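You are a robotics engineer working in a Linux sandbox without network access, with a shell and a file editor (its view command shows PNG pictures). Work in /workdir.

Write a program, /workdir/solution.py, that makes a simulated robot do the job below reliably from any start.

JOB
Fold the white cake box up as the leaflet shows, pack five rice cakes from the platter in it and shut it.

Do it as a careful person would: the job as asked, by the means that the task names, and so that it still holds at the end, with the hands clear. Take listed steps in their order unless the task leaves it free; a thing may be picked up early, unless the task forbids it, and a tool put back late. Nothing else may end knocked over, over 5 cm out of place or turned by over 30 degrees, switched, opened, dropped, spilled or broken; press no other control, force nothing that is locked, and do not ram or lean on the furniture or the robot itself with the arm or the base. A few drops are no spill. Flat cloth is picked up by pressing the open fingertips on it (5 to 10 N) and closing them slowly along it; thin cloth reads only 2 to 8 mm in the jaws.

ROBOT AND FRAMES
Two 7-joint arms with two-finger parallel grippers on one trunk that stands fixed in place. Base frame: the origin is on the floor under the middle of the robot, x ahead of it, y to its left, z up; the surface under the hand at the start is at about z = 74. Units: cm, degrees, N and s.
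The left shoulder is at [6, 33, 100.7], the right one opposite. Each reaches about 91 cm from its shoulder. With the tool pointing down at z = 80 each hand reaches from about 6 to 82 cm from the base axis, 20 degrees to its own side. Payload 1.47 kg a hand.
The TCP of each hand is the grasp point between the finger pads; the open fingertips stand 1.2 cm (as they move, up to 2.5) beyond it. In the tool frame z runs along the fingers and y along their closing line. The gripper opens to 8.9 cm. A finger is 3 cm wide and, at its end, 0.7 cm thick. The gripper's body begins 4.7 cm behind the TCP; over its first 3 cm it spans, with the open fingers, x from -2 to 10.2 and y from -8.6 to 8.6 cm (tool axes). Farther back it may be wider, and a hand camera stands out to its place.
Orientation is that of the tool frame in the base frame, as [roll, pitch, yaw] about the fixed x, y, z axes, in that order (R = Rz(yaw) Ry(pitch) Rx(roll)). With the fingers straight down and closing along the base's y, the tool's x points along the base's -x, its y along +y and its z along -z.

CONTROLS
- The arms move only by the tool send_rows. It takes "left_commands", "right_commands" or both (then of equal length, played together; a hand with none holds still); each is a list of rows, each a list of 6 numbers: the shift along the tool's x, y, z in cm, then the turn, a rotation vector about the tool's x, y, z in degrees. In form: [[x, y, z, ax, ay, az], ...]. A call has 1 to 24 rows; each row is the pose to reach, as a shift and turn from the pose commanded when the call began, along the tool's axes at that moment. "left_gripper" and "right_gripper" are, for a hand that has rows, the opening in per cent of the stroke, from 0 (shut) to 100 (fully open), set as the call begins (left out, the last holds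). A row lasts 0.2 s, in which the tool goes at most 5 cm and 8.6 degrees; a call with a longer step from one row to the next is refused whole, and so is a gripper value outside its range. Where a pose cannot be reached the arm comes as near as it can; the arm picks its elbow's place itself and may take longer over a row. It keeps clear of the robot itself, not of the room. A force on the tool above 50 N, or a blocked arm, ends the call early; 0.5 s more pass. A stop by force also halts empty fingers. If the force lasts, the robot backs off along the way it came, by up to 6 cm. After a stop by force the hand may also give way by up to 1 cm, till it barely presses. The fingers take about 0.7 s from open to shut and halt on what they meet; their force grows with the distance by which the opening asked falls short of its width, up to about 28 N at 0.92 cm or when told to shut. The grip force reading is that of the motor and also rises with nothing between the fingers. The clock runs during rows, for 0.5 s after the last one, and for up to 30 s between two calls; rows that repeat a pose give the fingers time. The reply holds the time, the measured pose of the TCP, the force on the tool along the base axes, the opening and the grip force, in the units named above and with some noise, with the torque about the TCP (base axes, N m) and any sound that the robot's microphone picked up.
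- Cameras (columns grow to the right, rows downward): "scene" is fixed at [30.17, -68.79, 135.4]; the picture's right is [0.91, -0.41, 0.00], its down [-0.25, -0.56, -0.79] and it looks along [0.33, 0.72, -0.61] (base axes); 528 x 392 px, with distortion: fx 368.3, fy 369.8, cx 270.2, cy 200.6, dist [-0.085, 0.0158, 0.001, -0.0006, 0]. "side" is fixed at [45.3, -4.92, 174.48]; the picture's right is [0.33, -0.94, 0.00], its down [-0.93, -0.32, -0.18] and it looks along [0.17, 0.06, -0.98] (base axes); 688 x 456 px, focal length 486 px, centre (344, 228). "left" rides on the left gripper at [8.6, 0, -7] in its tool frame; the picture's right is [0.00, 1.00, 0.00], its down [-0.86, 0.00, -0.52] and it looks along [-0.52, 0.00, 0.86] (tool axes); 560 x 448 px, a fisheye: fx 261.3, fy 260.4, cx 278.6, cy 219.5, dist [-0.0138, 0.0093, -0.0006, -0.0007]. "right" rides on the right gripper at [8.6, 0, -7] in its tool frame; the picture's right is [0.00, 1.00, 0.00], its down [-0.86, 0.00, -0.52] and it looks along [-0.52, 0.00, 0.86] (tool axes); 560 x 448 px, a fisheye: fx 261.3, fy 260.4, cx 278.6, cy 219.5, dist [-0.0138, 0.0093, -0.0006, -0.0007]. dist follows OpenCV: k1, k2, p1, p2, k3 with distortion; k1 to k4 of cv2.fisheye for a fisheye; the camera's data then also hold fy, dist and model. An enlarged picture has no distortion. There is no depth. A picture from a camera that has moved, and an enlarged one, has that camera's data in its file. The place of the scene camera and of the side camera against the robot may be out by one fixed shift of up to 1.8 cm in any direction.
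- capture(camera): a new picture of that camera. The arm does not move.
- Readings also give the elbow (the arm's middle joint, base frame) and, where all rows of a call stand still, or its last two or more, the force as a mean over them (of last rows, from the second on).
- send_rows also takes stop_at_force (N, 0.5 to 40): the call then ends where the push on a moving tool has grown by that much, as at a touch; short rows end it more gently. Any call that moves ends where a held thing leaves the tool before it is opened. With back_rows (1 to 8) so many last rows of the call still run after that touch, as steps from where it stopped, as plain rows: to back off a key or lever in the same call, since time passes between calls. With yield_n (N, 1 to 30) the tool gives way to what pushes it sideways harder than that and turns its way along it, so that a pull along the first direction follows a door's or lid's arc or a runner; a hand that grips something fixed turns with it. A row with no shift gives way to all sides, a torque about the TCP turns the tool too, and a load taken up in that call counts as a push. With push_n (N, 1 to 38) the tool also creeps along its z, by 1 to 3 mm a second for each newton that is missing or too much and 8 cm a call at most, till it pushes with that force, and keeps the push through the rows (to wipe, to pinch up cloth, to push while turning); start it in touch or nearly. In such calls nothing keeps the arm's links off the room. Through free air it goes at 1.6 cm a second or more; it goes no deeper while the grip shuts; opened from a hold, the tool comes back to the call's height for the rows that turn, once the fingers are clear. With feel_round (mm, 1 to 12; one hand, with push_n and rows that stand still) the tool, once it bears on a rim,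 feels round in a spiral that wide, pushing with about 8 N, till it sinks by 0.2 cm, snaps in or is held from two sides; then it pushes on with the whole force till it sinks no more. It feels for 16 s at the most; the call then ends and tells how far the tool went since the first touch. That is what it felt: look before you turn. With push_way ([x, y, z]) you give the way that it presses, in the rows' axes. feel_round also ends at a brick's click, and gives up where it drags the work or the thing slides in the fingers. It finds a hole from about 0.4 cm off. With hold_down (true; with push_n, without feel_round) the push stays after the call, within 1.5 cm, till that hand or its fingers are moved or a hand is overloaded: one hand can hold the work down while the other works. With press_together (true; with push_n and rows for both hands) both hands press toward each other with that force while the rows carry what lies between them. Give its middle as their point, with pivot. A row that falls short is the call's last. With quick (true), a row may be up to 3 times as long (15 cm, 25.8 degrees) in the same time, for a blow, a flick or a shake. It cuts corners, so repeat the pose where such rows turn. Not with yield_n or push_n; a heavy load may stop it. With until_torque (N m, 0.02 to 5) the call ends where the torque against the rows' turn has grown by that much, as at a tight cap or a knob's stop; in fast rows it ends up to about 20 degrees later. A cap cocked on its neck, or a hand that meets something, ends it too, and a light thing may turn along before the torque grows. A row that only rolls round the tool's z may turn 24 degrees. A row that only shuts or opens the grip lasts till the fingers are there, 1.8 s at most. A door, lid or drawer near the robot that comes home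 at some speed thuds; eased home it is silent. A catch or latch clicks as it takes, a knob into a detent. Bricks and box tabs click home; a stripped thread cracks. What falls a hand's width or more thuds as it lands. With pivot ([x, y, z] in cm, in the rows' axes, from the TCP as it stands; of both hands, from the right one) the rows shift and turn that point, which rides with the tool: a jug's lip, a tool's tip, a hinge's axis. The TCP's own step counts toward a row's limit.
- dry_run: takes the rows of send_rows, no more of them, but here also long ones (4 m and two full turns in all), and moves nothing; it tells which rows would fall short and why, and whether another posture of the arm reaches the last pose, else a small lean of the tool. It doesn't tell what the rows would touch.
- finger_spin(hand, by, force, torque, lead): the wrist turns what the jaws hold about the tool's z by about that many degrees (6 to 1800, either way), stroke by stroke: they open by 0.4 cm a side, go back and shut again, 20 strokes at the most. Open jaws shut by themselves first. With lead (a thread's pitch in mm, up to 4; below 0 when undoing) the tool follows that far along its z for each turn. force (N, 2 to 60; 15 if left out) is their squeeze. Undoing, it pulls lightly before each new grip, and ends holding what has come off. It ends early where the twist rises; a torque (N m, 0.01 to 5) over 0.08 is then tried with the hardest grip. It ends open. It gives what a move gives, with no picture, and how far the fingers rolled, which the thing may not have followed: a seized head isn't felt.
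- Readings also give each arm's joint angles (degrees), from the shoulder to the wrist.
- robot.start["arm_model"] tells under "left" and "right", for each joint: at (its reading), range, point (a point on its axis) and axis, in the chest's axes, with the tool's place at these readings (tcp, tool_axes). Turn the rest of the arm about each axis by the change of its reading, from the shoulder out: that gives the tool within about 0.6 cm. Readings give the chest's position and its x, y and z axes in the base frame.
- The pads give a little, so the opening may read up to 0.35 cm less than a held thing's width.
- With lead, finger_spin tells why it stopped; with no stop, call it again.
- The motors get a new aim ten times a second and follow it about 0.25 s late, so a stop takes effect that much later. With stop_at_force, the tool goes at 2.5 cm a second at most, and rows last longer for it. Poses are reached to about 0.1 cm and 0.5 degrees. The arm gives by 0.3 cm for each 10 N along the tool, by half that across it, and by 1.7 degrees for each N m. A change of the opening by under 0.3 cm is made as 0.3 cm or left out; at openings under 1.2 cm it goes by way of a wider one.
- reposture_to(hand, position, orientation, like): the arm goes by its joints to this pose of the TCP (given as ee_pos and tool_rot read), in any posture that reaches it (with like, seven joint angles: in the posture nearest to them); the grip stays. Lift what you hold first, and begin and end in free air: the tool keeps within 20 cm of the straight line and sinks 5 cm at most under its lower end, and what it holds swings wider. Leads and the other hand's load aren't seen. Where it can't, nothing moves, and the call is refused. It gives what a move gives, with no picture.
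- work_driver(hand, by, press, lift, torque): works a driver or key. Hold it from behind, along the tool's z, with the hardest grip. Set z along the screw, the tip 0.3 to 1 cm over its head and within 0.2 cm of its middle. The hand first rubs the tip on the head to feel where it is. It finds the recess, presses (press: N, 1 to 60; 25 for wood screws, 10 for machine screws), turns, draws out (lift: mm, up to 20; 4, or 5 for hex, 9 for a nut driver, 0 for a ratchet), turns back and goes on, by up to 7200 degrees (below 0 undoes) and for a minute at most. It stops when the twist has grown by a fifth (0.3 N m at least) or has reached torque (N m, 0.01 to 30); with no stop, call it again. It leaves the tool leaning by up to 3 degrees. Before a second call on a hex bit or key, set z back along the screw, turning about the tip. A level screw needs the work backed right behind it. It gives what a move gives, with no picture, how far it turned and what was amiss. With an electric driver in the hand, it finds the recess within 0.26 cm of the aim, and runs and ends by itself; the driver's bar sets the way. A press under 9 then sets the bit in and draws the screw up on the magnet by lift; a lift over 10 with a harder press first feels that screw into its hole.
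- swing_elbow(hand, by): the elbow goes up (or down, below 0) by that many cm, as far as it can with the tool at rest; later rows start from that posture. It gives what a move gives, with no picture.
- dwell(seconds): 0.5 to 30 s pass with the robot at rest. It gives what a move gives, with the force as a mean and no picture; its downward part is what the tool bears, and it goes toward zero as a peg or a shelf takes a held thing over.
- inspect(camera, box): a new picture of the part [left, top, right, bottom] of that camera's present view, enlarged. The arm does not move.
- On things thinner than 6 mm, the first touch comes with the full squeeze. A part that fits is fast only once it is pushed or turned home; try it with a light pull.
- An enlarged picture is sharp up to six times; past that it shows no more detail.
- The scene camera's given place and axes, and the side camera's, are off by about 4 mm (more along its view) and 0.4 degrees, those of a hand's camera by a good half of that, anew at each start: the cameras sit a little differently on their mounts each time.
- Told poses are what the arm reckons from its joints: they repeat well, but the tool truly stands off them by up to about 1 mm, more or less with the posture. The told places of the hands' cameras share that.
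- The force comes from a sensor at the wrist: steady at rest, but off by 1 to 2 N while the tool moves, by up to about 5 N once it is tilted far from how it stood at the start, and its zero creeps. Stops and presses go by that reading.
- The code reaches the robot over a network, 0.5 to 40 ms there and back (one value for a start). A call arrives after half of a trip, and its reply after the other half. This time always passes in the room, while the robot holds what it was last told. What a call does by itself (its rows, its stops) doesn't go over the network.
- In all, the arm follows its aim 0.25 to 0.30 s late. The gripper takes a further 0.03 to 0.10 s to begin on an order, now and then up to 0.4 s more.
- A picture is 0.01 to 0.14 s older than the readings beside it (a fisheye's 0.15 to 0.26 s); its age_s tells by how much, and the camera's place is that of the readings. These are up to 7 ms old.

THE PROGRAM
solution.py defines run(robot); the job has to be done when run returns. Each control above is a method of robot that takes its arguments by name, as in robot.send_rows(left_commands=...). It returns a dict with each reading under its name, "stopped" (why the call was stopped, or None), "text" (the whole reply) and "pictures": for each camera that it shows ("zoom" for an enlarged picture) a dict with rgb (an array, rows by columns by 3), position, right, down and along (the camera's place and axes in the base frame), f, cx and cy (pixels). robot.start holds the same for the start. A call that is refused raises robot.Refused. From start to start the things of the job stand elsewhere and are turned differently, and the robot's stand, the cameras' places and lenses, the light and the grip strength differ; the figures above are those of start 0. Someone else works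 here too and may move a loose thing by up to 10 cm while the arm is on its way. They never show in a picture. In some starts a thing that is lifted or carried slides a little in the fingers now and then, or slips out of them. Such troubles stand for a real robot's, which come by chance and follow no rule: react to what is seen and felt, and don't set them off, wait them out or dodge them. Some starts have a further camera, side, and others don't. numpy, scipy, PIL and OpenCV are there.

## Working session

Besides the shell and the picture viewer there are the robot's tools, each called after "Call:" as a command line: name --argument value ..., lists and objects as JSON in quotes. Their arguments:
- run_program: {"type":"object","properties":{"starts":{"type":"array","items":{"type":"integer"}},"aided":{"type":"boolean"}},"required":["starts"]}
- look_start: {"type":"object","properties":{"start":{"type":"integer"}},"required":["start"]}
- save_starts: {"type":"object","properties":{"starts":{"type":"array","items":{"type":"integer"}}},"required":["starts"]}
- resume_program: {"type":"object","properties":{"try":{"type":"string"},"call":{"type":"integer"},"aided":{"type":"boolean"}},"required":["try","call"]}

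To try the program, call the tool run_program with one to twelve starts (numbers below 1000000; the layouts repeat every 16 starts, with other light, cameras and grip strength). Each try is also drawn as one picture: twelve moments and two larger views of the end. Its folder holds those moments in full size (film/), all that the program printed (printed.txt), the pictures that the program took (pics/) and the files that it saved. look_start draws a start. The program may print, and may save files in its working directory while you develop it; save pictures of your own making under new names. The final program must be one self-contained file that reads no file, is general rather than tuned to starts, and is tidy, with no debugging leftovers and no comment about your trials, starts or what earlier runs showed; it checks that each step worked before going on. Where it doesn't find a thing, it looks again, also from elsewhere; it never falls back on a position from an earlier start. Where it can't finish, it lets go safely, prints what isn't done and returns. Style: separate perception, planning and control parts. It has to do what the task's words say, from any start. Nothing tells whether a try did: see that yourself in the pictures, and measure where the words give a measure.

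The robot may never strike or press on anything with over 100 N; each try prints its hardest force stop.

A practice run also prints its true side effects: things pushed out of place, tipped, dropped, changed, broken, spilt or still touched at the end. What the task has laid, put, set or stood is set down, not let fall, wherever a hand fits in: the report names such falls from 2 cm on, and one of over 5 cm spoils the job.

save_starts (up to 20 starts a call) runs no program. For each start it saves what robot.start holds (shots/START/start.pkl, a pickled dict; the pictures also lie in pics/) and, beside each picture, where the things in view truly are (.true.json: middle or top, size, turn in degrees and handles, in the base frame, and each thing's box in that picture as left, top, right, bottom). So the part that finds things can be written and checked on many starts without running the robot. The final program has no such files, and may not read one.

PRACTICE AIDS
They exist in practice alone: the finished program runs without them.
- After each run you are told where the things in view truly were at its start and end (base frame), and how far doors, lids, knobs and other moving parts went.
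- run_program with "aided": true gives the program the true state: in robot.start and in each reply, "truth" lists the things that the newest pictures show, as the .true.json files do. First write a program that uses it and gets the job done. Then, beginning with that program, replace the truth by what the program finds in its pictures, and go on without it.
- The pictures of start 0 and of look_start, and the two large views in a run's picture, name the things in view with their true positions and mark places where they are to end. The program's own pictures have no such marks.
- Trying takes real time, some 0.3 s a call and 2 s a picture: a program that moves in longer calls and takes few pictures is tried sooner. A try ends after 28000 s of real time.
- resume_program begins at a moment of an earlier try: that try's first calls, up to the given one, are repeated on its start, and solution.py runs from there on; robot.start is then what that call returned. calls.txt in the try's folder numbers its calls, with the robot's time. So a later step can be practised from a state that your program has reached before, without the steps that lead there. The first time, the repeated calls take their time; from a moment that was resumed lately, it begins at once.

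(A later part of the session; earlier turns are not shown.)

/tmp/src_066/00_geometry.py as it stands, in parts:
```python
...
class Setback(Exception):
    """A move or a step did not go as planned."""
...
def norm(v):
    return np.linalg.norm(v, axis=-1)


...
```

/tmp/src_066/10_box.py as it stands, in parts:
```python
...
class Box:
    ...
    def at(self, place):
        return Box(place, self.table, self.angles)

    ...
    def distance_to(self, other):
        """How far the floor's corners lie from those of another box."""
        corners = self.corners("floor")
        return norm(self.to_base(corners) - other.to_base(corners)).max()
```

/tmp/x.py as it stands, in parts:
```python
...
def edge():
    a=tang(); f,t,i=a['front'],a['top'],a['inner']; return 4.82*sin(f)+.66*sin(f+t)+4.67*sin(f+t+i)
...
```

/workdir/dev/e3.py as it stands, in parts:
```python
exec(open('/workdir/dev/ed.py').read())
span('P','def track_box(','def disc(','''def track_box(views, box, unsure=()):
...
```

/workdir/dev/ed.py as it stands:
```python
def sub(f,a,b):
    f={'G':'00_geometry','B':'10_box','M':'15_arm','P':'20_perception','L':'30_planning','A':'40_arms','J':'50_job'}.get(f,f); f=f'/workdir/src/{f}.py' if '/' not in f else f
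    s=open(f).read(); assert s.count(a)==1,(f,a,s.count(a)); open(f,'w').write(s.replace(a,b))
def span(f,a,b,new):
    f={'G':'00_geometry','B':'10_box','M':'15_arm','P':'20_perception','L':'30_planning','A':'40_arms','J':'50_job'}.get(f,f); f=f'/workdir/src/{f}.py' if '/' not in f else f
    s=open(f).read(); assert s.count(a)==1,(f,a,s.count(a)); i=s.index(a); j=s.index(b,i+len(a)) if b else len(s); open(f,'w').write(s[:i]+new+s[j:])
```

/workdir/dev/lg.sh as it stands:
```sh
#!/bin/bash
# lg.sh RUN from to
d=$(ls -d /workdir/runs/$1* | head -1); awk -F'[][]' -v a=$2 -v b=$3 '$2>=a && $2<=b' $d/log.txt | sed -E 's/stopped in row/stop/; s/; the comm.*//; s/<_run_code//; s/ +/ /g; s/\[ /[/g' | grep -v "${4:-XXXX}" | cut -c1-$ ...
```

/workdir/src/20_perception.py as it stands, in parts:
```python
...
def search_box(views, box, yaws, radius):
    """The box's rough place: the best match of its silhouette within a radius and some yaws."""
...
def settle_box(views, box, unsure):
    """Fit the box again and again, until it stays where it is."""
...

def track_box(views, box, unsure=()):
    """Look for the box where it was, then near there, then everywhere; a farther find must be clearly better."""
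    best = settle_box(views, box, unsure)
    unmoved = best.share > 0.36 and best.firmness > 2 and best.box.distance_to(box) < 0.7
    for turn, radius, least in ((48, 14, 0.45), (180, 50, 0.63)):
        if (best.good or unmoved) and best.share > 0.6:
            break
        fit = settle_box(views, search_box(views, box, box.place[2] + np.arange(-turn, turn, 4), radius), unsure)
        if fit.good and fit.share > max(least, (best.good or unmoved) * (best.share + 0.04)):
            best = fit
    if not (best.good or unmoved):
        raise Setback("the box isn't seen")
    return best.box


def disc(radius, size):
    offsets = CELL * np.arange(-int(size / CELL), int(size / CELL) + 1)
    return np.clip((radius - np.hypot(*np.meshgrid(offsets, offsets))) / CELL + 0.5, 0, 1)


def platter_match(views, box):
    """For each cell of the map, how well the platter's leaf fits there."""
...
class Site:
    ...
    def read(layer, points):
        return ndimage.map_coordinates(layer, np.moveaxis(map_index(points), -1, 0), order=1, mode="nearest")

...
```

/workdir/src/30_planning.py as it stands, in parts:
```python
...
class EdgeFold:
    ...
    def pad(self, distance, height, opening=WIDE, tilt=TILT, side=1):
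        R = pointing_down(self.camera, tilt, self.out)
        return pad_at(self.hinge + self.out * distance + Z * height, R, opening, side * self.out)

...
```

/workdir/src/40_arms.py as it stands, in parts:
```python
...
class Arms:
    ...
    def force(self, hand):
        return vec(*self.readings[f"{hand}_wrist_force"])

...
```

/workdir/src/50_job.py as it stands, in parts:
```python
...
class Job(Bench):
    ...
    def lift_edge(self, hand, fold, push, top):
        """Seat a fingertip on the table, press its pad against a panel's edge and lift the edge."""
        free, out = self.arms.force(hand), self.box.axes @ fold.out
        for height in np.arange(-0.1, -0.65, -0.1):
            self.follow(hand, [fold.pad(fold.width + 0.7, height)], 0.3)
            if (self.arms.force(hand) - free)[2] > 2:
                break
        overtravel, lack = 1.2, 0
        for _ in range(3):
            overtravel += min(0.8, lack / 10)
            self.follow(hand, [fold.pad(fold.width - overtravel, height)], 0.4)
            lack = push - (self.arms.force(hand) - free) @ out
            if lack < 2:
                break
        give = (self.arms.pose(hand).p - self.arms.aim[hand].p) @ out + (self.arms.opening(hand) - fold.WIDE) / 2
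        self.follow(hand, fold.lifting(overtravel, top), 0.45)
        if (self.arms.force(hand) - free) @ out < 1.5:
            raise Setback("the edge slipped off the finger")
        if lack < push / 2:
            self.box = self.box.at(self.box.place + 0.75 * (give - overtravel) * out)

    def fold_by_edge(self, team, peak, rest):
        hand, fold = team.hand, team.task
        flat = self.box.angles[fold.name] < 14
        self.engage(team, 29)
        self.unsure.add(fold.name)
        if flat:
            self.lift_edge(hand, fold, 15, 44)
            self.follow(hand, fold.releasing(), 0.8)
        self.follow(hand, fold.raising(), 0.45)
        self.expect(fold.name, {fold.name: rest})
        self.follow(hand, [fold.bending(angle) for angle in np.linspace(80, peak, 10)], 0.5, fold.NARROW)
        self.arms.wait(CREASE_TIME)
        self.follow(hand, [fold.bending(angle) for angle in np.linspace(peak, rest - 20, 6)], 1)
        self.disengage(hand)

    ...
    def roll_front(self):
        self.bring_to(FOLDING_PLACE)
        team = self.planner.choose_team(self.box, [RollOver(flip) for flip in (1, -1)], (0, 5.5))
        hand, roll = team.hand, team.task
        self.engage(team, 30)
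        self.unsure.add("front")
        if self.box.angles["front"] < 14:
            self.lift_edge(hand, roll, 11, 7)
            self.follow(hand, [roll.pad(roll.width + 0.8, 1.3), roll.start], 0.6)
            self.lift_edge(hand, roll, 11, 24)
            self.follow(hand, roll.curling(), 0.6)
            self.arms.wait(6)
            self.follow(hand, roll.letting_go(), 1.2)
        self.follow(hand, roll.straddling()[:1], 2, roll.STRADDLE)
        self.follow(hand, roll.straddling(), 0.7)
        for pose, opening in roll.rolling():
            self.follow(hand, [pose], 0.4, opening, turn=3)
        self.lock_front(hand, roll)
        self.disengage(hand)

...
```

Call:
run_program --starts '[22,100,114,118,124,129,136,112]' --aided true

```text
start 22: the program ran to its end; ended at 1161 s after 617 calls; force stops 0; side effects: none; picture: runs/069_start22/film.png
truly, at the start (base frame, cm): white cake box middle [53.5, -12.7, 74.1], turned 116.0 degrees; rice cake middle [67.3, 17.3, 76.1], turned -135.0 degrees; white cake box inside top [53.4, -12.8, 74.3], turned 116.0 degrees; rice cake middle [63.1, 24.2, 76.1], turned 158.0 degrees; rice cake middle [68.4, 30.3, 76.1], turned 66.0 degrees; rice cake middle [75.2, 19.1, 76.1], turned -68.0 degrees; rice cake middle [75.9, 27.1, 76.1], turned -1.0 degrees; white cake box back wall middle [44.0, -17.4, 74.1], turned to -0.0 degrees (shut 90.0, open 0.0); white cake box right back ear middle [39.2, -7.5, 74.1], turned to 0.0 degrees (shut 90.0, open 0.0); white cake box right side middle [48.6, -2.8, 74.1], turned to -0.0 degrees (shut 90.0, open 0.0); white cake box lid middle [35.0, -21.9, 74.1], turned to -0.0 degrees (shut 90.0, open 0.0); white cake box right lid wing middle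 [30.3, -13.1, 74.1], turned to 0.0 degrees (shut 90.0, open 0.0); white cake box left back ear middle [49.0, -27.3, 74.1], turned to 0.0 degrees (shut 90.0, open 0.0); white cake box left side middle [58.4, -22.7, 74.1], turned to -0.0 degrees (shut 90.0, open 0.0); white cake box front wall middle [63.0, -8.0, 74.1], turned to -0.0 degrees (shut 90.0, open 0.0); white cake box right front ear middle [58.2, 1.9, 74.1], turned to -0.0 degrees (shut 90.0, open 0.0)
truly, at the end (base frame, cm): white cake box middle [47.3, -3.5, 74.1], turned 165.0 degrees; rice cake middle [50.8, -8.3, 75.4], turned 157.0 degrees; white cake box inside top [47.2, -3.7, 74.3], turned 165.0 degrees; rice cake middle [42.4, -6.0, 75.4], turned -135.0 degrees; rice cake middle [52.4, -2.0, 75.4], turned 51.0 degrees; rice cake middle [44.0, 0.1, 75.4], turned -68.0 degrees; rice cake middle [47.3, -4.0, 75.4], turned -17.0 degrees; white cake box left back ear middle [51.1, -12.7, 76.6], turned to 89.6 degrees (shut 90.0, open 0.0); white cake box back wall middle [45.2, -11.4, 76.6], turned to 89.8 degrees (shut 90.0, open 0.0); white cake box lid middle [47.2, -4.0, 78.8], turned to 91.3 degrees (shut 90.0, open 0.0); white cake box left lid wing middle [55.1, -5.8, 77.0], turned to 92.8 degrees (shut 90.0, open 0.0); white cake box wall top middle [49.3, 4.0, 79.0], turned to 81.7 degrees (shut 90.0, open 0.0); white cake box left side middle [55.7, -5.8, 76.6], turned to 89.3 degrees (shut 90.0, open 0.0); white cake box right back ear middle [39.5, -9.6, 76.6], turned to 89.6 degrees (shut 90.0, open 0.0); white cake box front wall middle [49.4, 4.4, 76.6], turned to 89.5 degrees (shut 90.0, open 0.0); white cake box inner wall middle [49.2, 3.7, 76.7], turned to 97.3 degrees (shut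 90.0, open 0.0)
truly, parts that move: white cake box back wall turns from 90 (shut) to 0 (open) degrees: -0 at the start, -0.1 to 90.5 on the way, 89.8 at the end; white cake box right back ear turns from 90 (shut) to 0 (open) degrees: 0 at the start, -17.5 to 148.9 on the way, 89.6 at the end; white cake box right side turns from 90 (shut) to 0 (open) degrees: -0 at the start, -0 to 142.3 on the way, 89.7 at the end; white cake box lid turns from 90 (shut) to 0 (open) degrees: -0 at the start, -0.6 to 91.3 on the way, 91.3 at the end; white cake box right lid wing turns from 90 (shut) to 0 (open) degrees: 0 at the start, 0 to 154.6 on the way, 91.8 at the end; white cake box left back ear turns from 90 (shut) to 0 (open) degrees: 0 at the start, -11.4 to 146.1 on the way, 89.6 at the end; white cake box left side turns from 90 (shut) to 0 (open) degrees: -0 at the start, -0 to 140 on the way, 89.3 at the end; white cake box front wall turns from 90 (shut) to 0 (open) degrees: -0 at the start, -0 to 90.9 on the way, 89.5 at the end
fold up side wall 2: the edge slipped off the finger
fold in the left wing: the edge slipped off the finger
calls 617 real 1116 s clicks 2 front=90 top=82 inner=97 back=90 lid=91 flap=89 s+=90 w+=92 e++=90 e+-=90 s-=89 w-=93 e-+=90 e--=90

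start 100: the program ran to its end; ended at 1019 s after 552 calls; force stops 0; side effects: none; picture: runs/069_start100/film.png
truly, at the start (base frame, cm): white cake box middle [49.0, -1.0, 74.1], turned -125.0 degrees; rice cake middle [42.7, 34.7, 76.1], turned 136.0 degrees; white cake box inside top [49.1, -1.1, 74.3], turned -125.0 degrees; rice cake middle [49.6, 39.0, 76.1], turned 69.0 degrees; rice cake middle [55.8, 33.8, 76.1], turned -23.0 degrees; rice cake middle [44.6, 26.9, 76.1], turned -157.0 degrees; rice cake middle [52.7, 26.3, 76.1], turned -90.0 degrees; white cake box back wall middle [57.6, -7.1, 74.1], turned to -0.0 degrees (shut 90.0, open 0.0); white cake box right side middle [42.6, -10.1, 74.1], turned to -0.0 degrees (shut 90.0, open 0.0); white cake box front wall middle [40.3, 5.0, 74.1], turned to -0.0 degrees (shut 90.0, open 0.0); white cake box left side middle [55.3, 8.0, 74.1], turned to -0.0 degrees (shut 90.0, open 0.0); white cake box right back ear middle [51.2, -16.1, 74.1], turned to 0.0 degrees (shut 90.0, open 0.0); white cake box wall top middle [38.1, 6.6, 74.1], turned to -0.0 degrees (shut 90.0, open 0.0); white cake box left back ear middle [63.9, 1.9, 74.1], turned to 0.0 degrees (shut 90.0, open 0.0); white cake box right front ear middle [33.8, -3.9, 74.1], turned to -0.0 degrees (shut 90.0, open 0.0); white cake box left front ear middle [46.5, 14.2, 74.1], turned to -0.0 degrees (shut 90.0, open 0.0)
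truly, at the end (base frame, cm): white cake box middle [50.1, -3.8, 74.1], turned 164.0 degrees; rice cake middle [53.2, -8.8, 75.4], turned 119.0 degrees; white cake box inside top [50.0, -4.0, 74.3], turned 164.0 degrees; rice cake middle [45.2, -6.4, 75.4], turned -155.0 degrees; rice cake middle [55.1, -2.5, 75.4], turned 37.0 degrees; rice cake middle [46.8, -0.2, 75.4], turned -92.0 degrees; rice cake middle [50.0, -4.5, 75.4], turned -40.0 degrees; white cake box left back ear middle [53.7, -13.0, 76.6], turned to 89.5 degrees (shut 90.0, open 0.0); white cake box back wall middle [47.8, -11.8, 76.6], turned to 87.8 degrees (shut 90.0, open 0.0); white cake box lid middle [49.9, -4.5, 78.7], turned to 94.2 degrees (shut 90.0, open 0.0); white cake box left lid wing middle [57.7, -6.5, 76.8], turned to 93.7 degrees (shut 90.0, open 0.0); white cake box wall top middle [52.2, 3.7, 79.0], turned to 83.1 degrees (shut 90.0, open 0.0); platter middle [49.1, 32.1, 74.5], turned -111.0 degrees; white cake box left side middle [58.4, -6.2, 76.6], turned to 89.6 degrees (shut 90.0, open 0.0); white cake box right front ear middle [46.7, 5.3, 76.6], turned to 89.6 degrees (shut 90.0, open 0.0); white cake box front wall middle [52.3, 4.0, 76.6], turned to 89.4 degrees (shut 90.0, open 0.0)
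truly, parts that move: white cake box back wall turns from 90 (shut) to 0 (open) degrees: -0 at the start, -0.3 to 90.5 on the way, 87.8 at the end; white cake box right side turns from 90 (shut) to 0 (open) degrees: -0 at the start, -0 to 142.3 on the way, 89.5 at the end; white cake box front wall turns from 90 (shut) to 0 (open) degrees: -0 at the start, -0 to 90.9 on the way, 89.4 at the end; white cake box left side turns from 90 (shut) to 0 (open) degrees: -0 at the start, -0 to 142.2 on the way, 89.6 at the end; white cake box right back ear turns from 90 (shut) to 0 (open) degrees: 0 at the start, -17.3 to 148.5 on the way, 89.4 at the end; white cake box wall top turns from 90 (shut) to 0 (open) degrees: -0 at the start, -0 to 97.6 on the way, 83.1 at the end; white cake box left back ear turns from 90 (shut) to 0 (open) degrees: 0 at the start, -17.1 to 147.6 on the way, 89.5 at the end; white cake box right front ear turns from 90 (shut) to 0 (open) degrees: -0 at the start, -17.3 to 150.6 on the way, 89.6 at the end
fold in the left wing: the edge slipped off the finger
calls 552 real 981 s clicks 2 front=89 top=83 inner=96 back=88 lid=94 flap=86 s+=90 w+=92 e++=89 e+-=90 s-=90 w-=94 e-+=90 e--=90

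start 114: the program ran to its end; ended at 1295 s after 662 calls; force stops 0; side effects: none; picture: runs/069_start114/film.png
truly, at the start (base frame, cm): white cake box middle [42.6, 0.2, 74.1], turned -85.0 degrees; rice cake middle [50.0, 35.7, 76.1], turned 47.0 degrees; white cake box inside top [42.7, 0.2, 74.3], turned -85.0 degrees; rice cake middle [42.2, 33.6, 76.1], turned 114.0 degrees; rice cake middle [54.5, 29.0, 76.1], turned -20.0 degrees; rice cake middle [41.8, 25.5, 76.1], turned -179.0 degrees; rice cake middle [49.4, 22.6, 76.1], turned -112.0 degrees; platter middle [47.6, 29.3, 74.5], turned 160.0 degrees; white cake box back wall middle [53.1, 1.1, 74.1], turned to 0.0 degrees (shut 90.0, open 0.0); white cake box left side middle [41.6, 11.2, 74.1], turned to -0.0 degrees (shut 90.0, open 0.0); white cake box left back ear middle [52.1, 12.1, 74.1], turned to 0.0 degrees (shut 90.0, open 0.0); white cake box right side middle [43.5, -10.9, 74.1], turned to -0.0 degrees (shut 90.0, open 0.0); white cake box front wall middle [32.0, -0.8, 74.1], turned to -0.0 degrees (shut 90.0, open 0.0); white cake box right back ear middle [54.0, -9.9, 74.1], turned to 0.0 degrees (shut 90.0, open 0.0); white cake box lid middle [63.1, 2.0, 74.1], turned to 0.0 degrees (shut 90.0, open 0.0); white cake box left front ear middle [30.9, 10.2, 74.1], turned to -0.0 degrees (shut 90.0, open 0.0)
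truly, at the end (base frame, cm): white cake box middle [47.0, -3.1, 74.1], turned -16.0 degrees; rice cake middle [43.8, 1.9, 75.4], turned 0.0 degrees; white cake box inside top [47.0, -2.9, 74.3], turned -16.0 degrees; rice cake middle [51.7, -0.4, 75.4], turned -81.0 degrees; rice cake middle [42.0, -4.4, 75.4], turned 68.0 degrees; rice cake middle [50.3, -6.6, 75.4], turned -149.0 degrees; rice cake middle [47.2, -2.2, 75.4], turned 144.0 degrees; white cake box lid flap middle [53.8, 21.5, 85.9], turned to 53.3 degrees (shut 90.0, open 0.0); white cake box left lid wing middle [44.2, 16.8, 81.2], turned to 94.2 degrees (shut 90.0, open 0.0); white cake box lid middle [52.1, 15.4, 79.5], turned to 23.1 degrees (shut 90.0, open 0.0); white cake box right lid wing middle [59.8, 12.4, 81.2], turned to 91.1 degrees (shut 90.0, open 0.0); white cake box wall top middle [44.9, -10.6, 79.0], turned to 81.7 degrees (shut 90.0, open 0.0); white cake box right front ear middle [50.4, -12.2, 76.6], turned to 89.6 degrees (shut 90.0, open 0.0); white cake box front wall middle [44.8, -10.9, 76.6], turned to 89.5 degrees (shut 90.0, open 0.0); white cake box inner wall middle [45.0, -10.3, 76.7], turned to 97.3 degrees (shut 90.0, open 0.0); platter middle [47.6, 29.3, 74.5], turned 160.0 degrees
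truly, parts that move: white cake box back wall turns from 90 (shut) to 0 (open) degrees: 0 at the start, -0.3 to 90.5 on the way, 11.8 at the end; white cake box left side turns from 90 (shut) to 0 (open) degrees: -0 at the start, -0 to 144.2 on the way, 89.4 at the end; white cake box left back ear turns from 90 (shut) to 0 (open) degrees: 0 at the start, -22.6 to 147.4 on the way, 87.3 at the end; white cake box right side turns from 90 (shut) to 0 (open) degrees: -0 at the start, -0 to 142.4 on the way, 89.3 at the end; white cake box front wall turns from 90 (shut) to 0 (open) degrees: -0 at the start, -0 to 90.7 on the way, 89.5 at the end; white cake box right back ear turns from 90 (shut) to 0 (open) degrees: 0 at the start, -17.5 to 148 on the way, 87.7 at the end; white cake box lid turns from 90 (shut) to 0 (open) degrees: 0 at the start, -0.5 to 64.2 on the way, 23.1 at the end; white cake box left front ear turns from 90 (shut) to 0 (open) degrees: -0 at the start, -22.6 to 147.4 on the way, 89.6 at the end
fold in the left wing: the edge slipped off the finger
shut the lid: something has moved
shut the lid: the holding finger finds nothing to press on
shut the lid: the holding finger finds nothing to press on
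shut the lid: the holding finger finds nothing to press on
shut the lid: the holding finger finds nothing to press on
shut the lid: the holding finger finds nothing to press on
shut the lid: the holding finger finds nothing to press on
shut the lid: the holding finger finds nothing to press on
FAILED 18 shut the lid
calls 662 real 1239 s clicks 2 front=90 top=82 inner=97 back=12 lid=23 flap=53 s+=89 w+=91 e++=88 e+-=90 s-=89 w-=94 e-+=87 e--=90

start 118: the program ran to its end; ended at 1131 s after 614 calls; force stops 0; side effects: none; picture: runs/069_start118/film.png
truly, at the start (base frame, cm): white cake box middle [53.5, -12.7, 74.1], turned 116.0 degrees; rice cake middle [67.3, 17.3, 76.1], turned -135.0 degrees; white cake box inside top [53.4, -12.8, 74.3], turned 116.0 degrees; rice cake middle [63.1, 24.2, 76.1], turned 158.0 degrees; rice cake middle [68.4, 30.3, 76.1], turned 66.0 degrees; rice cake middle [75.2, 19.1, 76.1], turned -68.0 degrees; rice cake middle [75.9, 27.1, 76.1], turned -1.0 degrees; white cake box back wall middle [44.0, -17.4, 74.1], turned to -0.0 degrees (shut 90.0, open 0.0); white cake box right back ear middle [39.2, -7.5, 74.1], turned to 0.0 degrees (shut 90.0, open 0.0); white cake box right side middle [48.6, -2.8, 74.1], turned to -0.0 degrees (shut 90.0, open 0.0); white cake box lid middle [35.0, -21.9, 74.1], turned to -0.0 degrees (shut 90.0, open 0.0); white cake box right lid wing middle [30.3, -13.1, 74.1], turned to 0.0 degrees (shut 90.0, open 0.0); white cake box left back ear middle [49.0, -27.3, 74.1], turned to 0.0 degrees (shut 90.0, open 0.0); platter middle [70.0, 23.6, 74.5], turned -22.0 degrees; white cake box left side middle [58.4, -22.7, 74.1], turned to -0.0 degrees (shut 90.0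, open 0.0); white cake box left lid wing middle [39.2, -31.0, 74.1], turned to 0.0 degrees (shut 90.0, open 0.0)
truly, at the end (base frame, cm): white cake box middle [47.3, -3.5, 74.1], turned 165.0 degrees; rice cake middle [50.9, -8.3, 75.4], turned 157.0 degrees; white cake box inside top [47.3, -3.6, 74.3], turned 165.0 degrees; rice cake middle [42.3, -6.0, 75.4], turned -133.0 degrees; rice cake middle [52.3, -2.1, 75.4], turned 50.0 degrees; rice cake middle [44.2, 0.1, 75.4], turned -68.0 degrees; rice cake middle [47.4, -4.2, 75.4], turned -17.0 degrees; white cake box left back ear middle [51.1, -12.6, 76.6], turned to 89.4 degrees (shut 90.0, open 0.0); white cake box back wall middle [45.2, -11.4, 76.6], turned to 87.4 degrees (shut 90.0, open 0.0); white cake box lid middle [47.2, -4.1, 78.9], turned to 93.1 degrees (shut 90.0, open 0.0); white cake box left lid wing middle [55.0, -6.0, 77.0], turned to 95.2 degrees (shut 90.0, open 0.0); white cake box wall top middle [49.4, 4.1, 79.0], turned to 81.8 degrees (shut 90.0, open 0.0); white cake box left side middle [55.7, -5.7, 76.6], turned to 89.3 degrees (shut 90.0, open 0.0); white cake box front wall middle [49.5, 4.4, 76.6], turned to 89.5 degrees (shut 90.0, open 0.0); white cake box inner wall middle [49.3, 3.8, 76.7], turned to 97.3 degrees (shut 90.0, open 0.0); white cake box lid flap middle [49.2, 3.3, 76.9], turned to 86.6 degrees (shut 90.0, open 0.0)
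truly, parts that move: white cake box back wall turns from 90 (shut) to 0 (open) degrees: -0 at the start, -0.1 to 90.5 on the way, 87.4 at the end; white cake box right back ear turns from 90 (shut) to 0 (open) degrees: 0 at the start, -14.1 to 148.1 on the way, 89.4 at the end; white cake box right side turns from 90 (shut) to 0 (open) degrees: -0 at the start, -0 to 141.3 on the way, 89.6 at the end; white cake box lid turns from 90 (shut) to 0 (open) degrees: -0 at the start, -0.7 to 93.1 on the way, 93.1 at the end; white cake box right lid wing turns from 90 (shut) to 0 (open) degrees: 0 at the start, 0 to 154.9 on the way, 92 at the end; white cake box left back ear turns from 90 (shut) to 0 (open) degrees: 0 at the start, -9.9 to 147.5 on the way, 89.4 at the end; white cake box left side turns from 90 (shut) to 0 (open) degrees: -0 at the start, -0 to 139.3 on the way, 89.3 at the end; white cake box left lid wing turns from 90 (shut) to 0 (open) degrees: 0 at the start, 0 to 160 on the way, 95.2 at the end
fold up side wall 2: the edge slipped off the finger
fold in the left wing: the edge slipped off the finger
calls 614 real 1109 s clicks 2 front=90 top=82 inner=97 back=87 lid=93 flap=87 s+=90 w+=92 e++=89 e+-=90 s-=89 w-=95 e-+=89 e--=90

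start 124: the program ran to its end; ended at 975 s after 513 calls; force stops 0; side effects: none; picture: runs/069_start124/film.png
truly, at the start (base frame, cm): white cake box middle [41.0, -10.8, 74.1], turned -117.0 degrees; rice cake middle [38.2, 22.1, 76.1], turned 175.0 degrees; white cake box inside top [41.2, -10.9, 74.3], turned -117.0 degrees; rice cake middle [40.8, 29.8, 76.1], turned 108.0 degrees; rice cake middle [48.9, 29.7, 76.1], turned 16.0 degrees; rice cake middle [44.7, 17.3, 76.1], turned -118.0 degrees; rice cake middle [51.3, 22.0, 76.1], turned -51.0 degrees; white cake box front wall middle [31.6, -6.0, 74.1], turned to -0.0 degrees (shut 90.0, open 0.0); white cake box left side middle [46.1, -1.0, 74.1], turned to -0.0 degrees (shut 90.0, open 0.0); white cake box wall top middle [29.2, -4.7, 74.1], turned to -0.0 degrees (shut 90.0, open 0.0); white cake box left front ear middle [36.5, 3.9, 74.1], turned to -0.0 degrees (shut 90.0, open 0.0); white cake box inner wall middle [26.8, -3.5, 74.1], turned to -0.0 degrees (shut 90.0, open 0.0); white cake box right side middle [35.9, -20.7, 74.1], turned to -0.0 degrees (shut 90.0, open 0.0); white cake box back wall middle [50.4, -15.7, 74.1], turned to -0.0 degrees (shut 90.0, open 0.0); white cake box right front ear middle [26.4, -15.7, 74.1], turned to -0.0 degrees (shut 90.0, open 0.0); white cake box left back ear middle [55.4, -5.8, 74.1], turned to 0.0 degrees (shut 90.0, open 0.0)
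truly, at the end (base frame, cm): white cake box middle [48.0, -3.9, 74.1], turned 165.0 degrees; rice cake middle [51.2, -8.9, 75.4], turned 174.0 degrees; white cake box inside top [48.0, -4.0, 74.3], turned 165.0 degrees; rice cake middle [43.1, -6.6, 75.4], turned 93.0 degrees; rice cake middle [52.9, -2.5, 75.4], turned -117.0 degrees; rice cake middle [44.6, -0.3, 75.4], turned 0.0 degrees; rice cake middle [47.9, -4.6, 75.4], turned -51.0 degrees; white cake box left back ear middle [51.7, -13.0, 76.6], turned to 90.1 degrees (shut 90.0, open 0.0); white cake box back wall middle [45.8, -11.8, 76.6], turned to 88.2 degrees (shut 90.0, open 0.0); white cake box lid middle [47.9, -4.5, 78.7], turned to 93.7 degrees (shut 90.0, open 0.0); platter middle [44.8, 24.2, 74.5], turned -72.0 degrees; white cake box left lid wing middle [55.7, -6.4, 76.8], turned to 94.7 degrees (shut 90.0, open 0.0); white cake box left side middle [56.4, -6.2, 76.6], turned to 89.5 degrees (shut 90.0, open 0.0); white cake box wall top middle [50.1, 3.7, 79.0], turned to 81.5 degrees (shut 90.0, open 0.0); white cake box front wall middle [50.2, 4.0, 76.6], turned to 89.5 degrees (shut 90.0, open 0.0); white cake box right front ear middle [44.6, 5.2, 76.6], turned to 89.6 degrees (shut 90.0, open 0.0)
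truly, parts that move: white cake box front wall turns from 90 (shut) to 0 (open) degrees: -0 at the start, -0 to 90.7 on the way, 89.5 at the end; white cake box left side turns from 90 (shut) to 0 (open) degrees: -0 at the start, -0 to 143.9 on the way, 89.5 at the end; white cake box wall top turns from 90 (shut) to 0 (open) degrees: -0 at the start, -0 to 98.3 on the way, 81.5 at the end; white cake box left front ear turns from 90 (shut) to 0 (open) degrees: -0 at the start, -21.9 to 148 on the way, 89.6 at the end; white cake box inner wall turns from 90 (shut) to 0 (open) degrees: -0 at the start, -0 to 108.5 on the way, 97.6 at the end; white cake box right side turns from 90 (shut) to 0 (open) degrees: -0 at the start, -0 to 142.8 on the way, 89.5 at the end; white cake box back wall turns from 90 (shut) to 0 (open) degrees: -0 at the start, -0.1 to 90.5 on the way, 88.2 at the end; white cake box right front ear turns from 90 (shut) to 0 (open) degrees: -0 at the start, -18.7 to 146.8 on the way, 89.6 at the end
calls 513 real 967 s clicks 2 front=90 top=82 inner=98 back=88 lid=94 flap=86 s+=90 w+=92 e++=89 e+-=90 s-=90 w-=95 e-+=90 e--=90

start 129: the program ran to its end; ended at 1102 s after 597 calls; force stops 0; side effects: none; picture: runs/069_start129/film.png
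truly, at the start (base frame, cm): white cake box middle [42.2, -11.7, 74.1], turned -101.0 degrees; rice cake middle [38.6, 17.5, 76.1], turned -151.0 degrees; white cake box inside top [42.3, -11.7, 74.3], turned -101.0 degrees; rice cake middle [35.2, 24.8, 76.1], turned 142.0 degrees; rice cake middle [48.2, 26.5, 76.1], turned 8.0 degrees; rice cake middle [46.7, 18.5, 76.1], turned -84.0 degrees; rice cake middle [41.0, 30.4, 76.1], turned 75.0 degrees; platter middle [41.9, 23.5, 74.5], turned -172.0 degrees; white cake box left side middle [44.3, -0.8, 74.1], turned to -0.0 degrees (shut 90.0, open 0.0); white cake box back wall middle [52.5, -13.7, 74.1], turned to -0.0 degrees (shut 90.0, open 0.0); white cake box left back ear middle [54.6, -2.9, 74.1], turned to 0.0 degrees (shut 90.0, open 0.0); white cake box front wall middle [31.8, -9.6, 74.1], turned to -0.0 degrees (shut 90.0, open 0.0); white cake box left front ear middle [33.7, 1.2, 74.1], turned to -0.0 degrees (shut 90.0, open 0.0); white cake box right side middle [40.0, -22.5, 74.1], turned to -0.0 degrees (shut 90.0, open 0.0); white cake box wall top middle [29.1, -9.1, 74.1], turned to -0.0 degrees (shut 90.0, open 0.0); white cake box right back ear middle [50.4, -24.5, 74.1], turned to 0.0 degrees (shut 90.0, open 0.0)
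truly, at the end (base frame, cm): white cake box middle [48.2, -3.9, 74.1], turned 164.0 degrees; rice cake middle [51.2, -8.8, 75.4], turned 141.0 degrees; white cake box inside top [48.1, -4.1, 74.3], turned 164.0 degrees; rice cake middle [43.2, -6.5, 75.4], turned -136.0 degrees; rice cake middle [52.9, -2.7, 75.4], turned 63.0 degrees; rice cake middle [44.9, -0.3, 75.4], turned -84.0 degrees; rice cake middle [48.1, -4.6, 75.4], turned 8.0 degrees; white cake box left back ear middle [51.8, -13.1, 76.6], turned to 89.6 degrees (shut 90.0, open 0.0); white cake box back wall middle [46.0, -11.8, 76.6], turned to 89.8 degrees (shut 90.0, open 0.0); white cake box lid middle [48.0, -4.4, 78.9], turned to 90.7 degrees (shut 90.0, open 0.0); white cake box left lid wing middle [55.9, -6.3, 77.0], turned to 92.6 degrees (shut 90.0, open 0.0); white cake box wall top middle [50.3, 3.6, 79.0], turned to 86.1 degrees (shut 90.0, open 0.0); white cake box left side middle [56.5, -6.3, 76.6], turned to 89.2 degrees (shut 90.0, open 0.0); platter middle [41.9, 23.5, 74.5], turned -172.0 degrees; white cake box front wall middle [50.4, 4.0, 76.6], turned to 89.4 degrees (shut 90.0, open 0.0); white cake box right front ear middle [44.7, 5.2, 76.6], turned to 89.6 degrees (shut 90.0, open 0.0)
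truly, parts that move: white cake box left side turns from 90 (shut) to 0 (open) degrees: -0 at the start, -0 to 142.2 on the way, 89.2 at the end; white cake box back wall turns from 90 (shut) to 0 (open) degrees: -0 at the start, -0.1 to 90.5 on the way, 89.8 at the end; white cake box left back ear turns from 90 (shut) to 0 (open) degrees: 0 at the start, -17.1 to 146.6 on the way, 89.6 at the end; white cake box front wall turns from 90 (shut) to 0 (open) degrees: -0 at the start, -0 to 90.9 on the way, 89.4 at the end; white cake box left front ear turns from 90 (shut) to 0 (open) degrees: -0 at the start, -17.1 to 147.2 on the way, 89.6 at the end; white cake box right side turns from 90 (shut) to 0 (open) degrees: -0 at the start, -0 to 135.1 on the way, 89.2 at the end; white cake box wall top turns from 90 (shut) to 0 (open) degrees: -0 at the start, -0 to 98.5 on the way, 86.1 at the end; white cake box right back ear turns from 90 (shut) to 0 (open) degrees: 0 at the start, -1.6 to 147.7 on the way, 89.6 at the end
fold up side wall 2: the edge slipped off the finger
fold in the left wing: the edge slipped off the finger
calls 597 real 1045 s clicks 2 front=89 top=86 inner=93 back=90 lid=91 flap=90 s+=89 w+=89 e++=90 e+-=90 s-=89 w-=93 e-+=90 e--=90

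start 136: the program ran to its end; ended at 1126 s after 592 calls; force stops 0; side effects: none; picture: runs/069_start136/film.png
truly, at the start (base frame, cm): white cake box middle [60.7, -8.7, 74.1], turned -156.0 degrees; rice cake middle [55.1, 42.2, 76.1], turned 93.0 degrees; white cake box inside top [60.8, -8.8, 74.3], turned -156.0 degrees; rice cake middle [51.8, 34.8, 76.1], turned 160.0 degrees; rice cake middle [57.8, 29.4, 76.1], turned -133.0 degrees; rice cake middle [63.1, 41.4, 76.1], turned 26.0 degrees; rice cake middle [64.8, 33.4, 76.1], turned -41.0 degrees; white cake box right front ear middle [46.2, -3.5, 74.1], turned to -0.0 degrees (shut 90.0, open 0.0); white cake box right side middle [50.6, -13.3, 74.1], turned to -0.0 degrees (shut 90.0, open 0.0); white cake box front wall middle [56.3, 0.9, 74.1], turned to -0.0 degrees (shut 90.0, open 0.0); white cake box wall top middle [55.2, 3.4, 74.1], turned to -0.0 degrees (shut 90.0, open 0.0); white cake box inner wall middle [54.1, 5.9, 74.1], turned to -0.0 degrees (shut 90.0, open 0.0); platter middle [58.5, 36.2, 74.5], turned 139.0 degrees; white cake box right back ear middle [55.0, -22.8, 74.1], turned to 0.0 degrees (shut 90.0, open 0.0); white cake box left front ear middle [66.3, 5.7, 74.1], turned to -0.0 degrees (shut 90.0, open 0.0); white cake box back wall middle [65.1, -18.3, 74.1], turned to -0.0 degrees (shut 90.0, open 0.0)
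truly, at the end (base frame, cm): white cake box middle [49.7, -3.6, 74.1], turned 164.0 degrees; rice cake middle [52.9, -8.6, 75.4], turned 143.0 degrees; white cake box inside top [49.7, -3.8, 74.3], turned 164.0 degrees; rice cake middle [45.0, -6.3, 75.4], turned 63.0 degrees; rice cake middle [54.6, -2.4, 75.4], turned -149.0 degrees; rice cake middle [46.5, 0.0, 75.4], turned -6.0 degrees; rice cake middle [49.7, -4.4, 75.4], turned -57.0 degrees; white cake box left back ear middle [53.3, -12.8, 76.6], turned to 89.5 degrees (shut 90.0, open 0.0); white cake box back wall middle [47.5, -11.5, 76.6], turned to 88.4 degrees (shut 90.0, open 0.0); white cake box lid middle [49.6, -4.2, 78.8], turned to 92.7 degrees (shut 90.0, open 0.0); white cake box wall top middle [51.9, 3.9, 79.0], turned to 86.2 degrees (shut 90.0, open 0.0); white cake box left lid wing middle [57.5, -6.2, 76.9], turned to 92.0 degrees (shut 90.0, open 0.0); white cake box left side middle [58.1, -6.0, 76.6], turned to 89.3 degrees (shut 90.0, open 0.0); white cake box right front ear middle [46.3, 5.5, 76.6], turned to 89.6 degrees (shut 90.0, open 0.0); white cake box front wall middle [52.0, 4.3, 76.6], turned to 89.4 degrees (shut 90.0, open 0.0); white cake box inner wall middle [51.8, 3.6, 76.6], turned to 93.0 degrees (shut 90.0, open 0.0)
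truly, parts that move: white cake box right front ear turns from 90 (shut) to 0 (open) degrees: -0 at the start, -14.3 to 146.7 on the way, 89.6 at the end; white cake box right side turns from 90 (shut) to 0 (open) degrees: -0 at the start, -0 to 141.4 on the way, 89.4 at the end; white cake box front wall turns from 90 (shut) to 0 (open) degrees: -0 at the start, -0 to 90.9 on the way, 89.4 at the end; white cake box wall top turns from 90 (shut) to 0 (open) degrees: -0 at the start, -0 to 98.2 on the way, 86.2 at the end; white cake box inner wall turns from 90 (shut) to 0 (open) degrees: -0 at the start, -0 to 108.6 on the way, 93 at the end; white cake box right back ear turns from 90 (shut) to 0 (open) degrees: 0 at the start, -14.3 to 148.5 on the way, 89.5 at the end; white cake box left front ear turns from 90 (shut) to 0 (open) degrees: -0 at the start, -16 to 147.1 on the way, 89.6 at the end; white cake box back wall turns from 90 (shut) to 0 (open) degrees: -0 at the start, -0.1 to 90.5 on the way, 88.4 at the end
fold up side wall 2: the edge slipped off the finger
fold in the left wing: the edge slipped off the finger
calls 592 real 1027 s clicks 2 front=89 top=86 inner=93 back=88 lid=93 flap=87 s+=89 w+=91 e++=90 e+-=90 s-=89 w-=92 e-+=90 e--=90

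start 112: the program ran to its end; ended at 1032 s after 572 calls; force stops 0; side effects: none; picture: runs/069_start112/film.png
truly, at the start (base frame, cm): white cake box middle [65.1, -12.0, 74.1], turned 126.0 degrees; rice cake middle [62.5, 15.6, 76.1], turned -145.0 degrees; white cake box inside top [64.9, -12.1, 74.3], turned 126.0 degrees; rice cake middle [70.6, 16.1, 76.1], turned -78.0 degrees; rice cake middle [59.5, 23.1, 76.1], turned 148.0 degrees; rice cake middle [72.6, 24.0, 76.1], turned -11.0 degrees; rice cake middle [65.8, 28.3, 76.1], turned 56.0 degrees; white cake box right lid wing middle [42.2, -16.2, 74.1], turned to 0.0 degrees (shut 90.0, open 0.0); white cake box right back ear middle [50.0, -9.3, 74.1], turned to 0.0 degrees (shut 90.0, open 0.0); white cake box lid middle [48.3, -24.1, 74.1], turned to 0.0 degrees (shut 90.0, open 0.0); white cake box lid flap middle [40.6, -29.8, 74.1], turned to 0.0 degrees (shut 90.0, open 0.0); white cake box back wall middle [56.5, -18.2, 74.1], turned to -0.0 degrees (shut 90.0, open 0.0); white cake box right side middle [58.6, -3.1, 74.1], turned to -0.0 degrees (shut 90.0, open 0.0); white cake box left lid wing middle [54.0, -32.4, 74.1], turned to 0.0 degrees (shut 90.0, open 0.0); platter middle [66.2, 21.4, 74.5], turned -32.0 degrees; white cake box left back ear middle [63.0, -27.1, 74.1], turned to 0.0 degrees (shut 90.0, open 0.0)
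truly, at the end (base frame, cm): white cake box middle [47.4, -3.4, 74.1], turned 165.0 degrees; rice cake middle [50.5, -8.4, 75.4], turned 148.0 degrees; white cake box inside top [47.3, -3.6, 74.3], turned 165.0 degrees; rice cake middle [42.4, -6.1, 75.4], turned -145.0 degrees; rice cake middle [52.4, -2.3, 75.4], turned 41.0 degrees; rice cake middle [44.1, 0.1, 75.4], turned -78.0 degrees; rice cake middle [47.5, -4.2, 75.4], turned -11.0 degrees; white cake box left back ear middle [51.1, -12.6, 76.6], turned to 89.5 degrees (shut 90.0, open 0.0); white cake box back wall middle [45.2, -11.3, 76.6], turned to 89.3 degrees (shut 90.0, open 0.0); white cake box lid middle [47.2, -4.0, 79.0], turned to 90.5 degrees (shut 90.0, open 0.0); white cake box left lid wing middle [55.2, -5.8, 77.1], turned to 92.0 degrees (shut 90.0, open 0.0); white cake box wall top middle [49.5, 4.1, 79.0], turned to 81.2 degrees (shut 90.0, open 0.0); white cake box left side middle [55.8, -5.7, 76.6], turned to 89.1 degrees (shut 90.0, open 0.0); white cake box right back ear middle [39.5, -9.4, 76.6], turned to 89.5 degrees (shut 90.0, open 0.0); white cake box front wall middle [49.6, 4.5, 76.6], turned to 89.5 degrees (shut 90.0, open 0.0); platter middle [66.2, 21.4, 74.5], turned -32.0 degrees
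truly, parts that move: white cake box right lid wing turns from 90 (shut) to 0 (open) degrees: 0 at the start, 0 to 152.8 on the way, 90.7 at the end; white cake box right back ear turns from 90 (shut) to 0 (open) degrees: 0 at the start, -14.2 to 148.8 on the way, 89.5 at the end; white cake box lid turns from 90 (shut) to 0 (open) degrees: 0 at the start, -0.6 to 90.5 on the way, 90.5 at the end; white cake box lid flap turns from 90 (shut) to 0 (open) degrees: 0 at the start, 0 to 107.7 on the way, 89.5 at the end; white cake box back wall turns from 90 (shut) to 0 (open) degrees: -0 at the start, -0.1 to 90.5 on the way, 89.3 at the end; white cake box right side turns from 90 (shut) to 0 (open) degrees: -0 at the start, -0 to 141.3 on the way, 89.1 at the end; white cake box left lid wing turns from 90 (shut) to 0 (open) degrees: 0 at the start, 0 to 155 on the way, 92 at the end; white cake box left back ear turns from 90 (shut) to 0 (open) degrees: 0 at the start, -9.2 to 146.9 on the way, 89.5 at the end
calls 572 real 1005 s clicks 2 front=90 top=81 inner=98 back=89 lid=90 flap=90 s+=89 w+=91 e++=90 e+-=90 s-=89 w-=92 e-+=90 e--=90
```

```bash
cd /workdir; W=200 bash dev/lg.sh 069_start114 0 2000 | grep -vE "travel<|route gap|withdraw" | awk '/step 18/{p=1} p' | cut -c1-200 | head -50
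```

```text
[506] === step 18 shut the lid
[506] cakes left [44.9 -0.2] [47.8 -4.7] [43.6 -6.4] [51.4 -8.8] [53.2 -2.5] err 0.0 0.2 0.1 0.1 0.1
[506] cakes right err
[510] look moved 0.07 0.69/56 [48.22 -3.86 163.88] err [0. -0.1 -0.1] true [48.2, -3.8, 74.1] 164.0 tilt 0
[511] descend<hold_down l p[0.02 -14.8 11.42] F[-0.6 1.5 0.5] w0.0/20.8 
[512] feel<descend l p[0.08 -9.04 7.41] F[-0.7 1.6 0.9] w0.0/20.4 
[513] press<hold_down l p[0.08 -9.07 6.96] F[-0.4 1.2 1.9] w0.0/20.6 
[514] press<hold_down l p[0.03 -9.11 6.87] F[2.3 0.4 8.5] w0.0/20.1 
[515] press<hold_down l p[0.01 -9.11 6.84] F[4.1 -0.2 12.9] w0.0/20.3 
[516] press<hold_down l p[-0.01 -9.12 6.82] F[5.2 -0.3 14.9] w0.0/20.0 
[518] look moved 0.06 0.63/43 [48.18 -3.85 164.03] err [-0. -0. 0.] true [48.2, -3.8, 74.1] 164.0 tilt 0
[519] descend<engage r p[0.02 39.39 9.01] F[-0.1 -0.9 0.1] w0.0/22.6 H14 
[520] feel<descend r p[0.05 34.1 4.56] F[0.1 -0.9 0.1] w0.0/23.0 H14 
[521] shut_lid r p[0.09 13.78 17.32] F[-0.2 -0.3 0.5] w0.0/23.0 H14 lid=6 
[522] shut_lid r p[0.11 10.53 16.43] F[-0.5 -0.1 0.4] w0.0/22.8 H14 
[523] shut_lid r p[0.05 11.43 11.98] F[0.2 -0. 0.3] w7.97/0.1 H14 back=86 
[524] feel<shut_lid r p[0.15 5.77 7.44] F[-0. 0.4 1.7] w7.97/0.2 H14 back=90 lid=64 e++=90 
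[526] shut_lid l p[-0.06 -17.22 13.86] F[-0.7 1.5 0.5] w0.0/20.3 
[528] look moved 23.85 0.55/13 0.58/12 0.53/12 0.66/13 0.64/13 [48.25 -3.8 -16.59] err [-0.1 0. 179.4] true [48.3, -3.8, 74.1] 164.0 tilt 0
[528] SETBACK something has moved 
[533] look moved 0.05 0.45/8 0.42/7 0.56/10 0.55/9 [48.2 -3.78 -16.59] err [-0.1 -0.1 179.4] true [48.3, -3.7, 74.1] 164.0 tilt 0
[533] fold back=89 lid=92 clear 65 true back=48 lid=35
[533] cakes left [47.8 -4.6] [43.8 -6.2] [53.2 -2.5] [51.5 -8.7] [44.9 -0.2] err 0.3 0.3 0.0 0.1 0.1
[533] cakes right [43.7 -6.2] [44.9 -0.1] [51.3 -8.5] [47.8 -4.5] [53.2 -2.4] err 0.2 0.2 0.2 0.3 0.1
[537] look moved 0.59 0.43/35 0.42/35 0.31/23 0.35/15 [48.51 -4.08 -15.79] err [0.2 -0.4 -179.8] true [48.3, -3.7, 74.1] 164.0 tilt 0
[538] descend<bring_to l p[8.94 0.04 11.37] F[0.7 -0.1 -0.1] w4.0/0.1 
[539] feel<descend l p[8.95 0.01 4.36] F[0.6 -0.2 -0.4] w4.0/0.1 
[540] bring_to<shut_lid l p[8.63 0.04 4.35] F[0.8 0. -0.2] w0.29/24.7 
[541] bring_to<shut_lid l p[3.03 -7.31 4.43] F[0.1 -0.5 -0.4] w0.29/24.9 
[542] bring_to<shut_lid l p[-6.68 -6.26 4.43] F[0.8 0.3 -0.1] w0.29/25.2 
[543] bring_to<shut_lid l p[-10.45 0.6 4.43] F[0.7 -0.1 -0.5] w0.29/25.1 
[544] grip<bring_to l p[8.7 -0.08 4.43] F[-1. 0.2 -0.3] w4.0/0.1 
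[547] look moved 0.33 0.62/38 [46.88 -3.23 -194.62] err [-0. -0.1 -179.6] true [46.9, -3.1, 74.1] -15.0 tilt 0
[551] look moved 0.31 0.58/21 0.19/2 0.23/4 0.20/4 0.25/3 0.24/6 0.25/5 [47.08 -3.3 -195.18] err [0.1 -0.2 -179.2] true [47.0, -3.1, 74.1] -16.0 tilt 0
[552] descend<hold_down l p[0.08 -14.72 11.47] F[-0.3 1.6 0.7] w0.0/22.8 
[553] feel<descend l p[0.07 -8.98 7.44] F[-0.4 1.5 0.9] w0.0/22.7 back=13 lid=23 
[554] press<hold_down l p[0.06 -9.02 6.98] F[-0.6 1.2 0.9] w0.0/22.5 
[555] press<hold_down l p[0.06 -9.02 6.46] F[-0.5 1.5 1.1] w0.0/22.5 back=11 
[556] press<hold_down l p[0.1 -9.03 6. ] F[-0.5 1.1 0.8] w0.0/23.0 
[557] press<hold_down l p[0.1 -9.03 5.43] F[-1. 1.3 0.9] w0.0/22.4 back=9 
[557] SETBACK the holding finger finds nothing to press on 
[558] grip<release r p[-0.2 39.49 9.05] F[-0.3 -1. -0.1] w3.01/0.1 H1 
[564] look moved 0.12 0.55/27 0.56/20 0.55/22 0.55/22 0.57/23 [47. -3.32 -195.34] err [-0. -0.2 -179.3] true [47.0, -3.1, 74.1] -16.0 tilt 0
[564] fold back=92 lid=88 clear 111 true back=12 lid=23
[564] cakes left [47.3 -2.2] [50.3 -6.6] [43.7 1.9] [51.4 -0.6] [42.2 -4.1] err 0.1 0.1 0.1 0.3 0.4
[564] cakes right [43.7 2.1] [47.3 -2.1] [42. -4.3] [50.3 -6.5] [51.6 -0.5] err 0.2 0.2 0.1 0.1 0.1
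[568] look moved 0.07 0.56/19 0.22/3 0.21/4 0.19/7 0.21/5 [47.02 -3.36 -195.26] err [0. -0.3 -179.3] true [47.0, -3.1, 74.1] -16.0 tilt 0
[569] descend<hold_down l p[-0.01 -14.91 11.41] F[-0.4 1.2 0.8] w0.0/22.8 
[570] feel<descend l p[-0.02 -9.12 7.38] F[-0.4 1.4 0.5] w0.0/22.9 back=12 
[571] press<hold_down l p[0.02 -9.14 6.89] F[-0.1 1.4 0.9] w0.0/23.0 
```

```bash
cd /workdir; python3 - <<'E'
exec(open('dev/ed.py').read())
span('P','''def track_box(''','''def disc(''','''def track_box(views, box, unsure=()):
    """Look for the box where it was, then near there, and as a last resort everywhere."""
    def search(turn, radius):
        return settle_box(views, search_box(views, box, box.place[2] + np.arange(-turn, turn, 4), radius), unsure)

    here = settle_box(views, box, unsure)
    seen = here.good or (here.share > 0.36 and here.firmness > 2 and here.box.distance_to(box) < 0.7)
    if not seen or here.share < 0.6:
        near = search(48, 14)
        if near.good and (not seen or near.share > here.share + 0.04):
            return near.box
    if seen:
        return here.box
    far = search(180, 50)
    elsewhere = norm(far.box.origin - box.origin) > 3     # turned on the spot, the tray only looks alike
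    if far.good and far.share > 0.63 and elsewhere:
        return far.box
    raise Setback("the box isn't seen")


''')
sub('J','''        """Seat a fingertip on the table, press its pad against a panel's edge and lift the edge."""''','''        """Seat a fingertip on the table, press its pad against a panel's edge and lift the edge.

        Gives whether the edge is still on the pad."""''')
sub('J','''        if (self.arms.force(hand) - free) @ out < 1.5:
            raise Setback("the edge slipped off the finger")
        if lack < push / 2:
            self.box = self.box.at(self.box.place + 0.75 * (give - overtravel) * out)
''','''        if lack < push / 2:
            self.box = self.box.at(self.box.place + 0.75 * (give - overtravel) * out)
        return (self.arms.force(hand) - free) @ out > 1.5
''')
sub('J','''        if flat:
            self.lift_edge(hand, fold, 15, 44)
''','''        if flat:              # bent a little and let go, the panel stays ajar, and the finger gets under it
            self.lift_edge(hand, fold, 15, 44)
''')
sub('J','''            self.lift_edge(hand, roll, 11, 24)
''','''            if not self.lift_edge(hand, roll, 11, 24):
                raise Setback("the edge slipped off the finger")
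''')
E
cat dev/t5.py; for r in runs/069* runs/066*; do grep -h -A12 "SETBACK the edge" $r/log.txt | grep " fold " | head -3; done | cut -c1-60 | awk '{print $3,$7}' | sort | uniq -c
```

```text
exec(open('/workdir/dev/tv.py').read())
import re
run=sys.argv[1]
L=looks(run)
site=pickle.loads(pickle.loads(__import__('zlib').decompress(open(glob.glob(f'/workdir/runs/{run}*')[0]+'/states.z','rb').read()))[1])['site']
S=Site.__new__(Site); S.__dict__.update(site)
for a,b in pairs(run):
    vs=[view(a),view(b)]; B=belief(a)
    m=platter_match(vs,B); pts=map_points(74); best=pts.reshape(-1,3)[np.argmax(m)]
    old=S.read(m,S.platter[None])[0]
    if m.max()>old+60: print(a['n'],'platter',m.max().round(),old.round(),best,S.platter,a['platter'] and a['platter']['centre'])
    if a['unsure']:
        f=track_box(vs,B,a['unsure'])
        for c in a['unsure']:
            if c=='lid': continue
            t=time.time(); r,cl=likeliest_fold(vs,f.box,fold_states(c,f.box)); ks=list(fold_states(c,f.box)[0])
            print(a['n'],c,'good',f.good,[round(r.angles[k]) for k in ks],'true',[a['tang'].get(k) for k in ks],'clear %.0f t %.1f'%(cl,time.time()-t))
      1 s+=14 s+=13
      1 s-=12 s-=16
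      2 s-=15 s-=15
      1 s-=15 s-=16
      1 s-=18 s-=18
      1 s-=18 s-=20
      1 w+=4 
      1 w-=10 w-=11
      1 w-=12 w-=12
      1 w-=14 w-=13
      3 w-=15 w-=15
      3 w-=15 w-=17
      1 w-=17 w-=18
```

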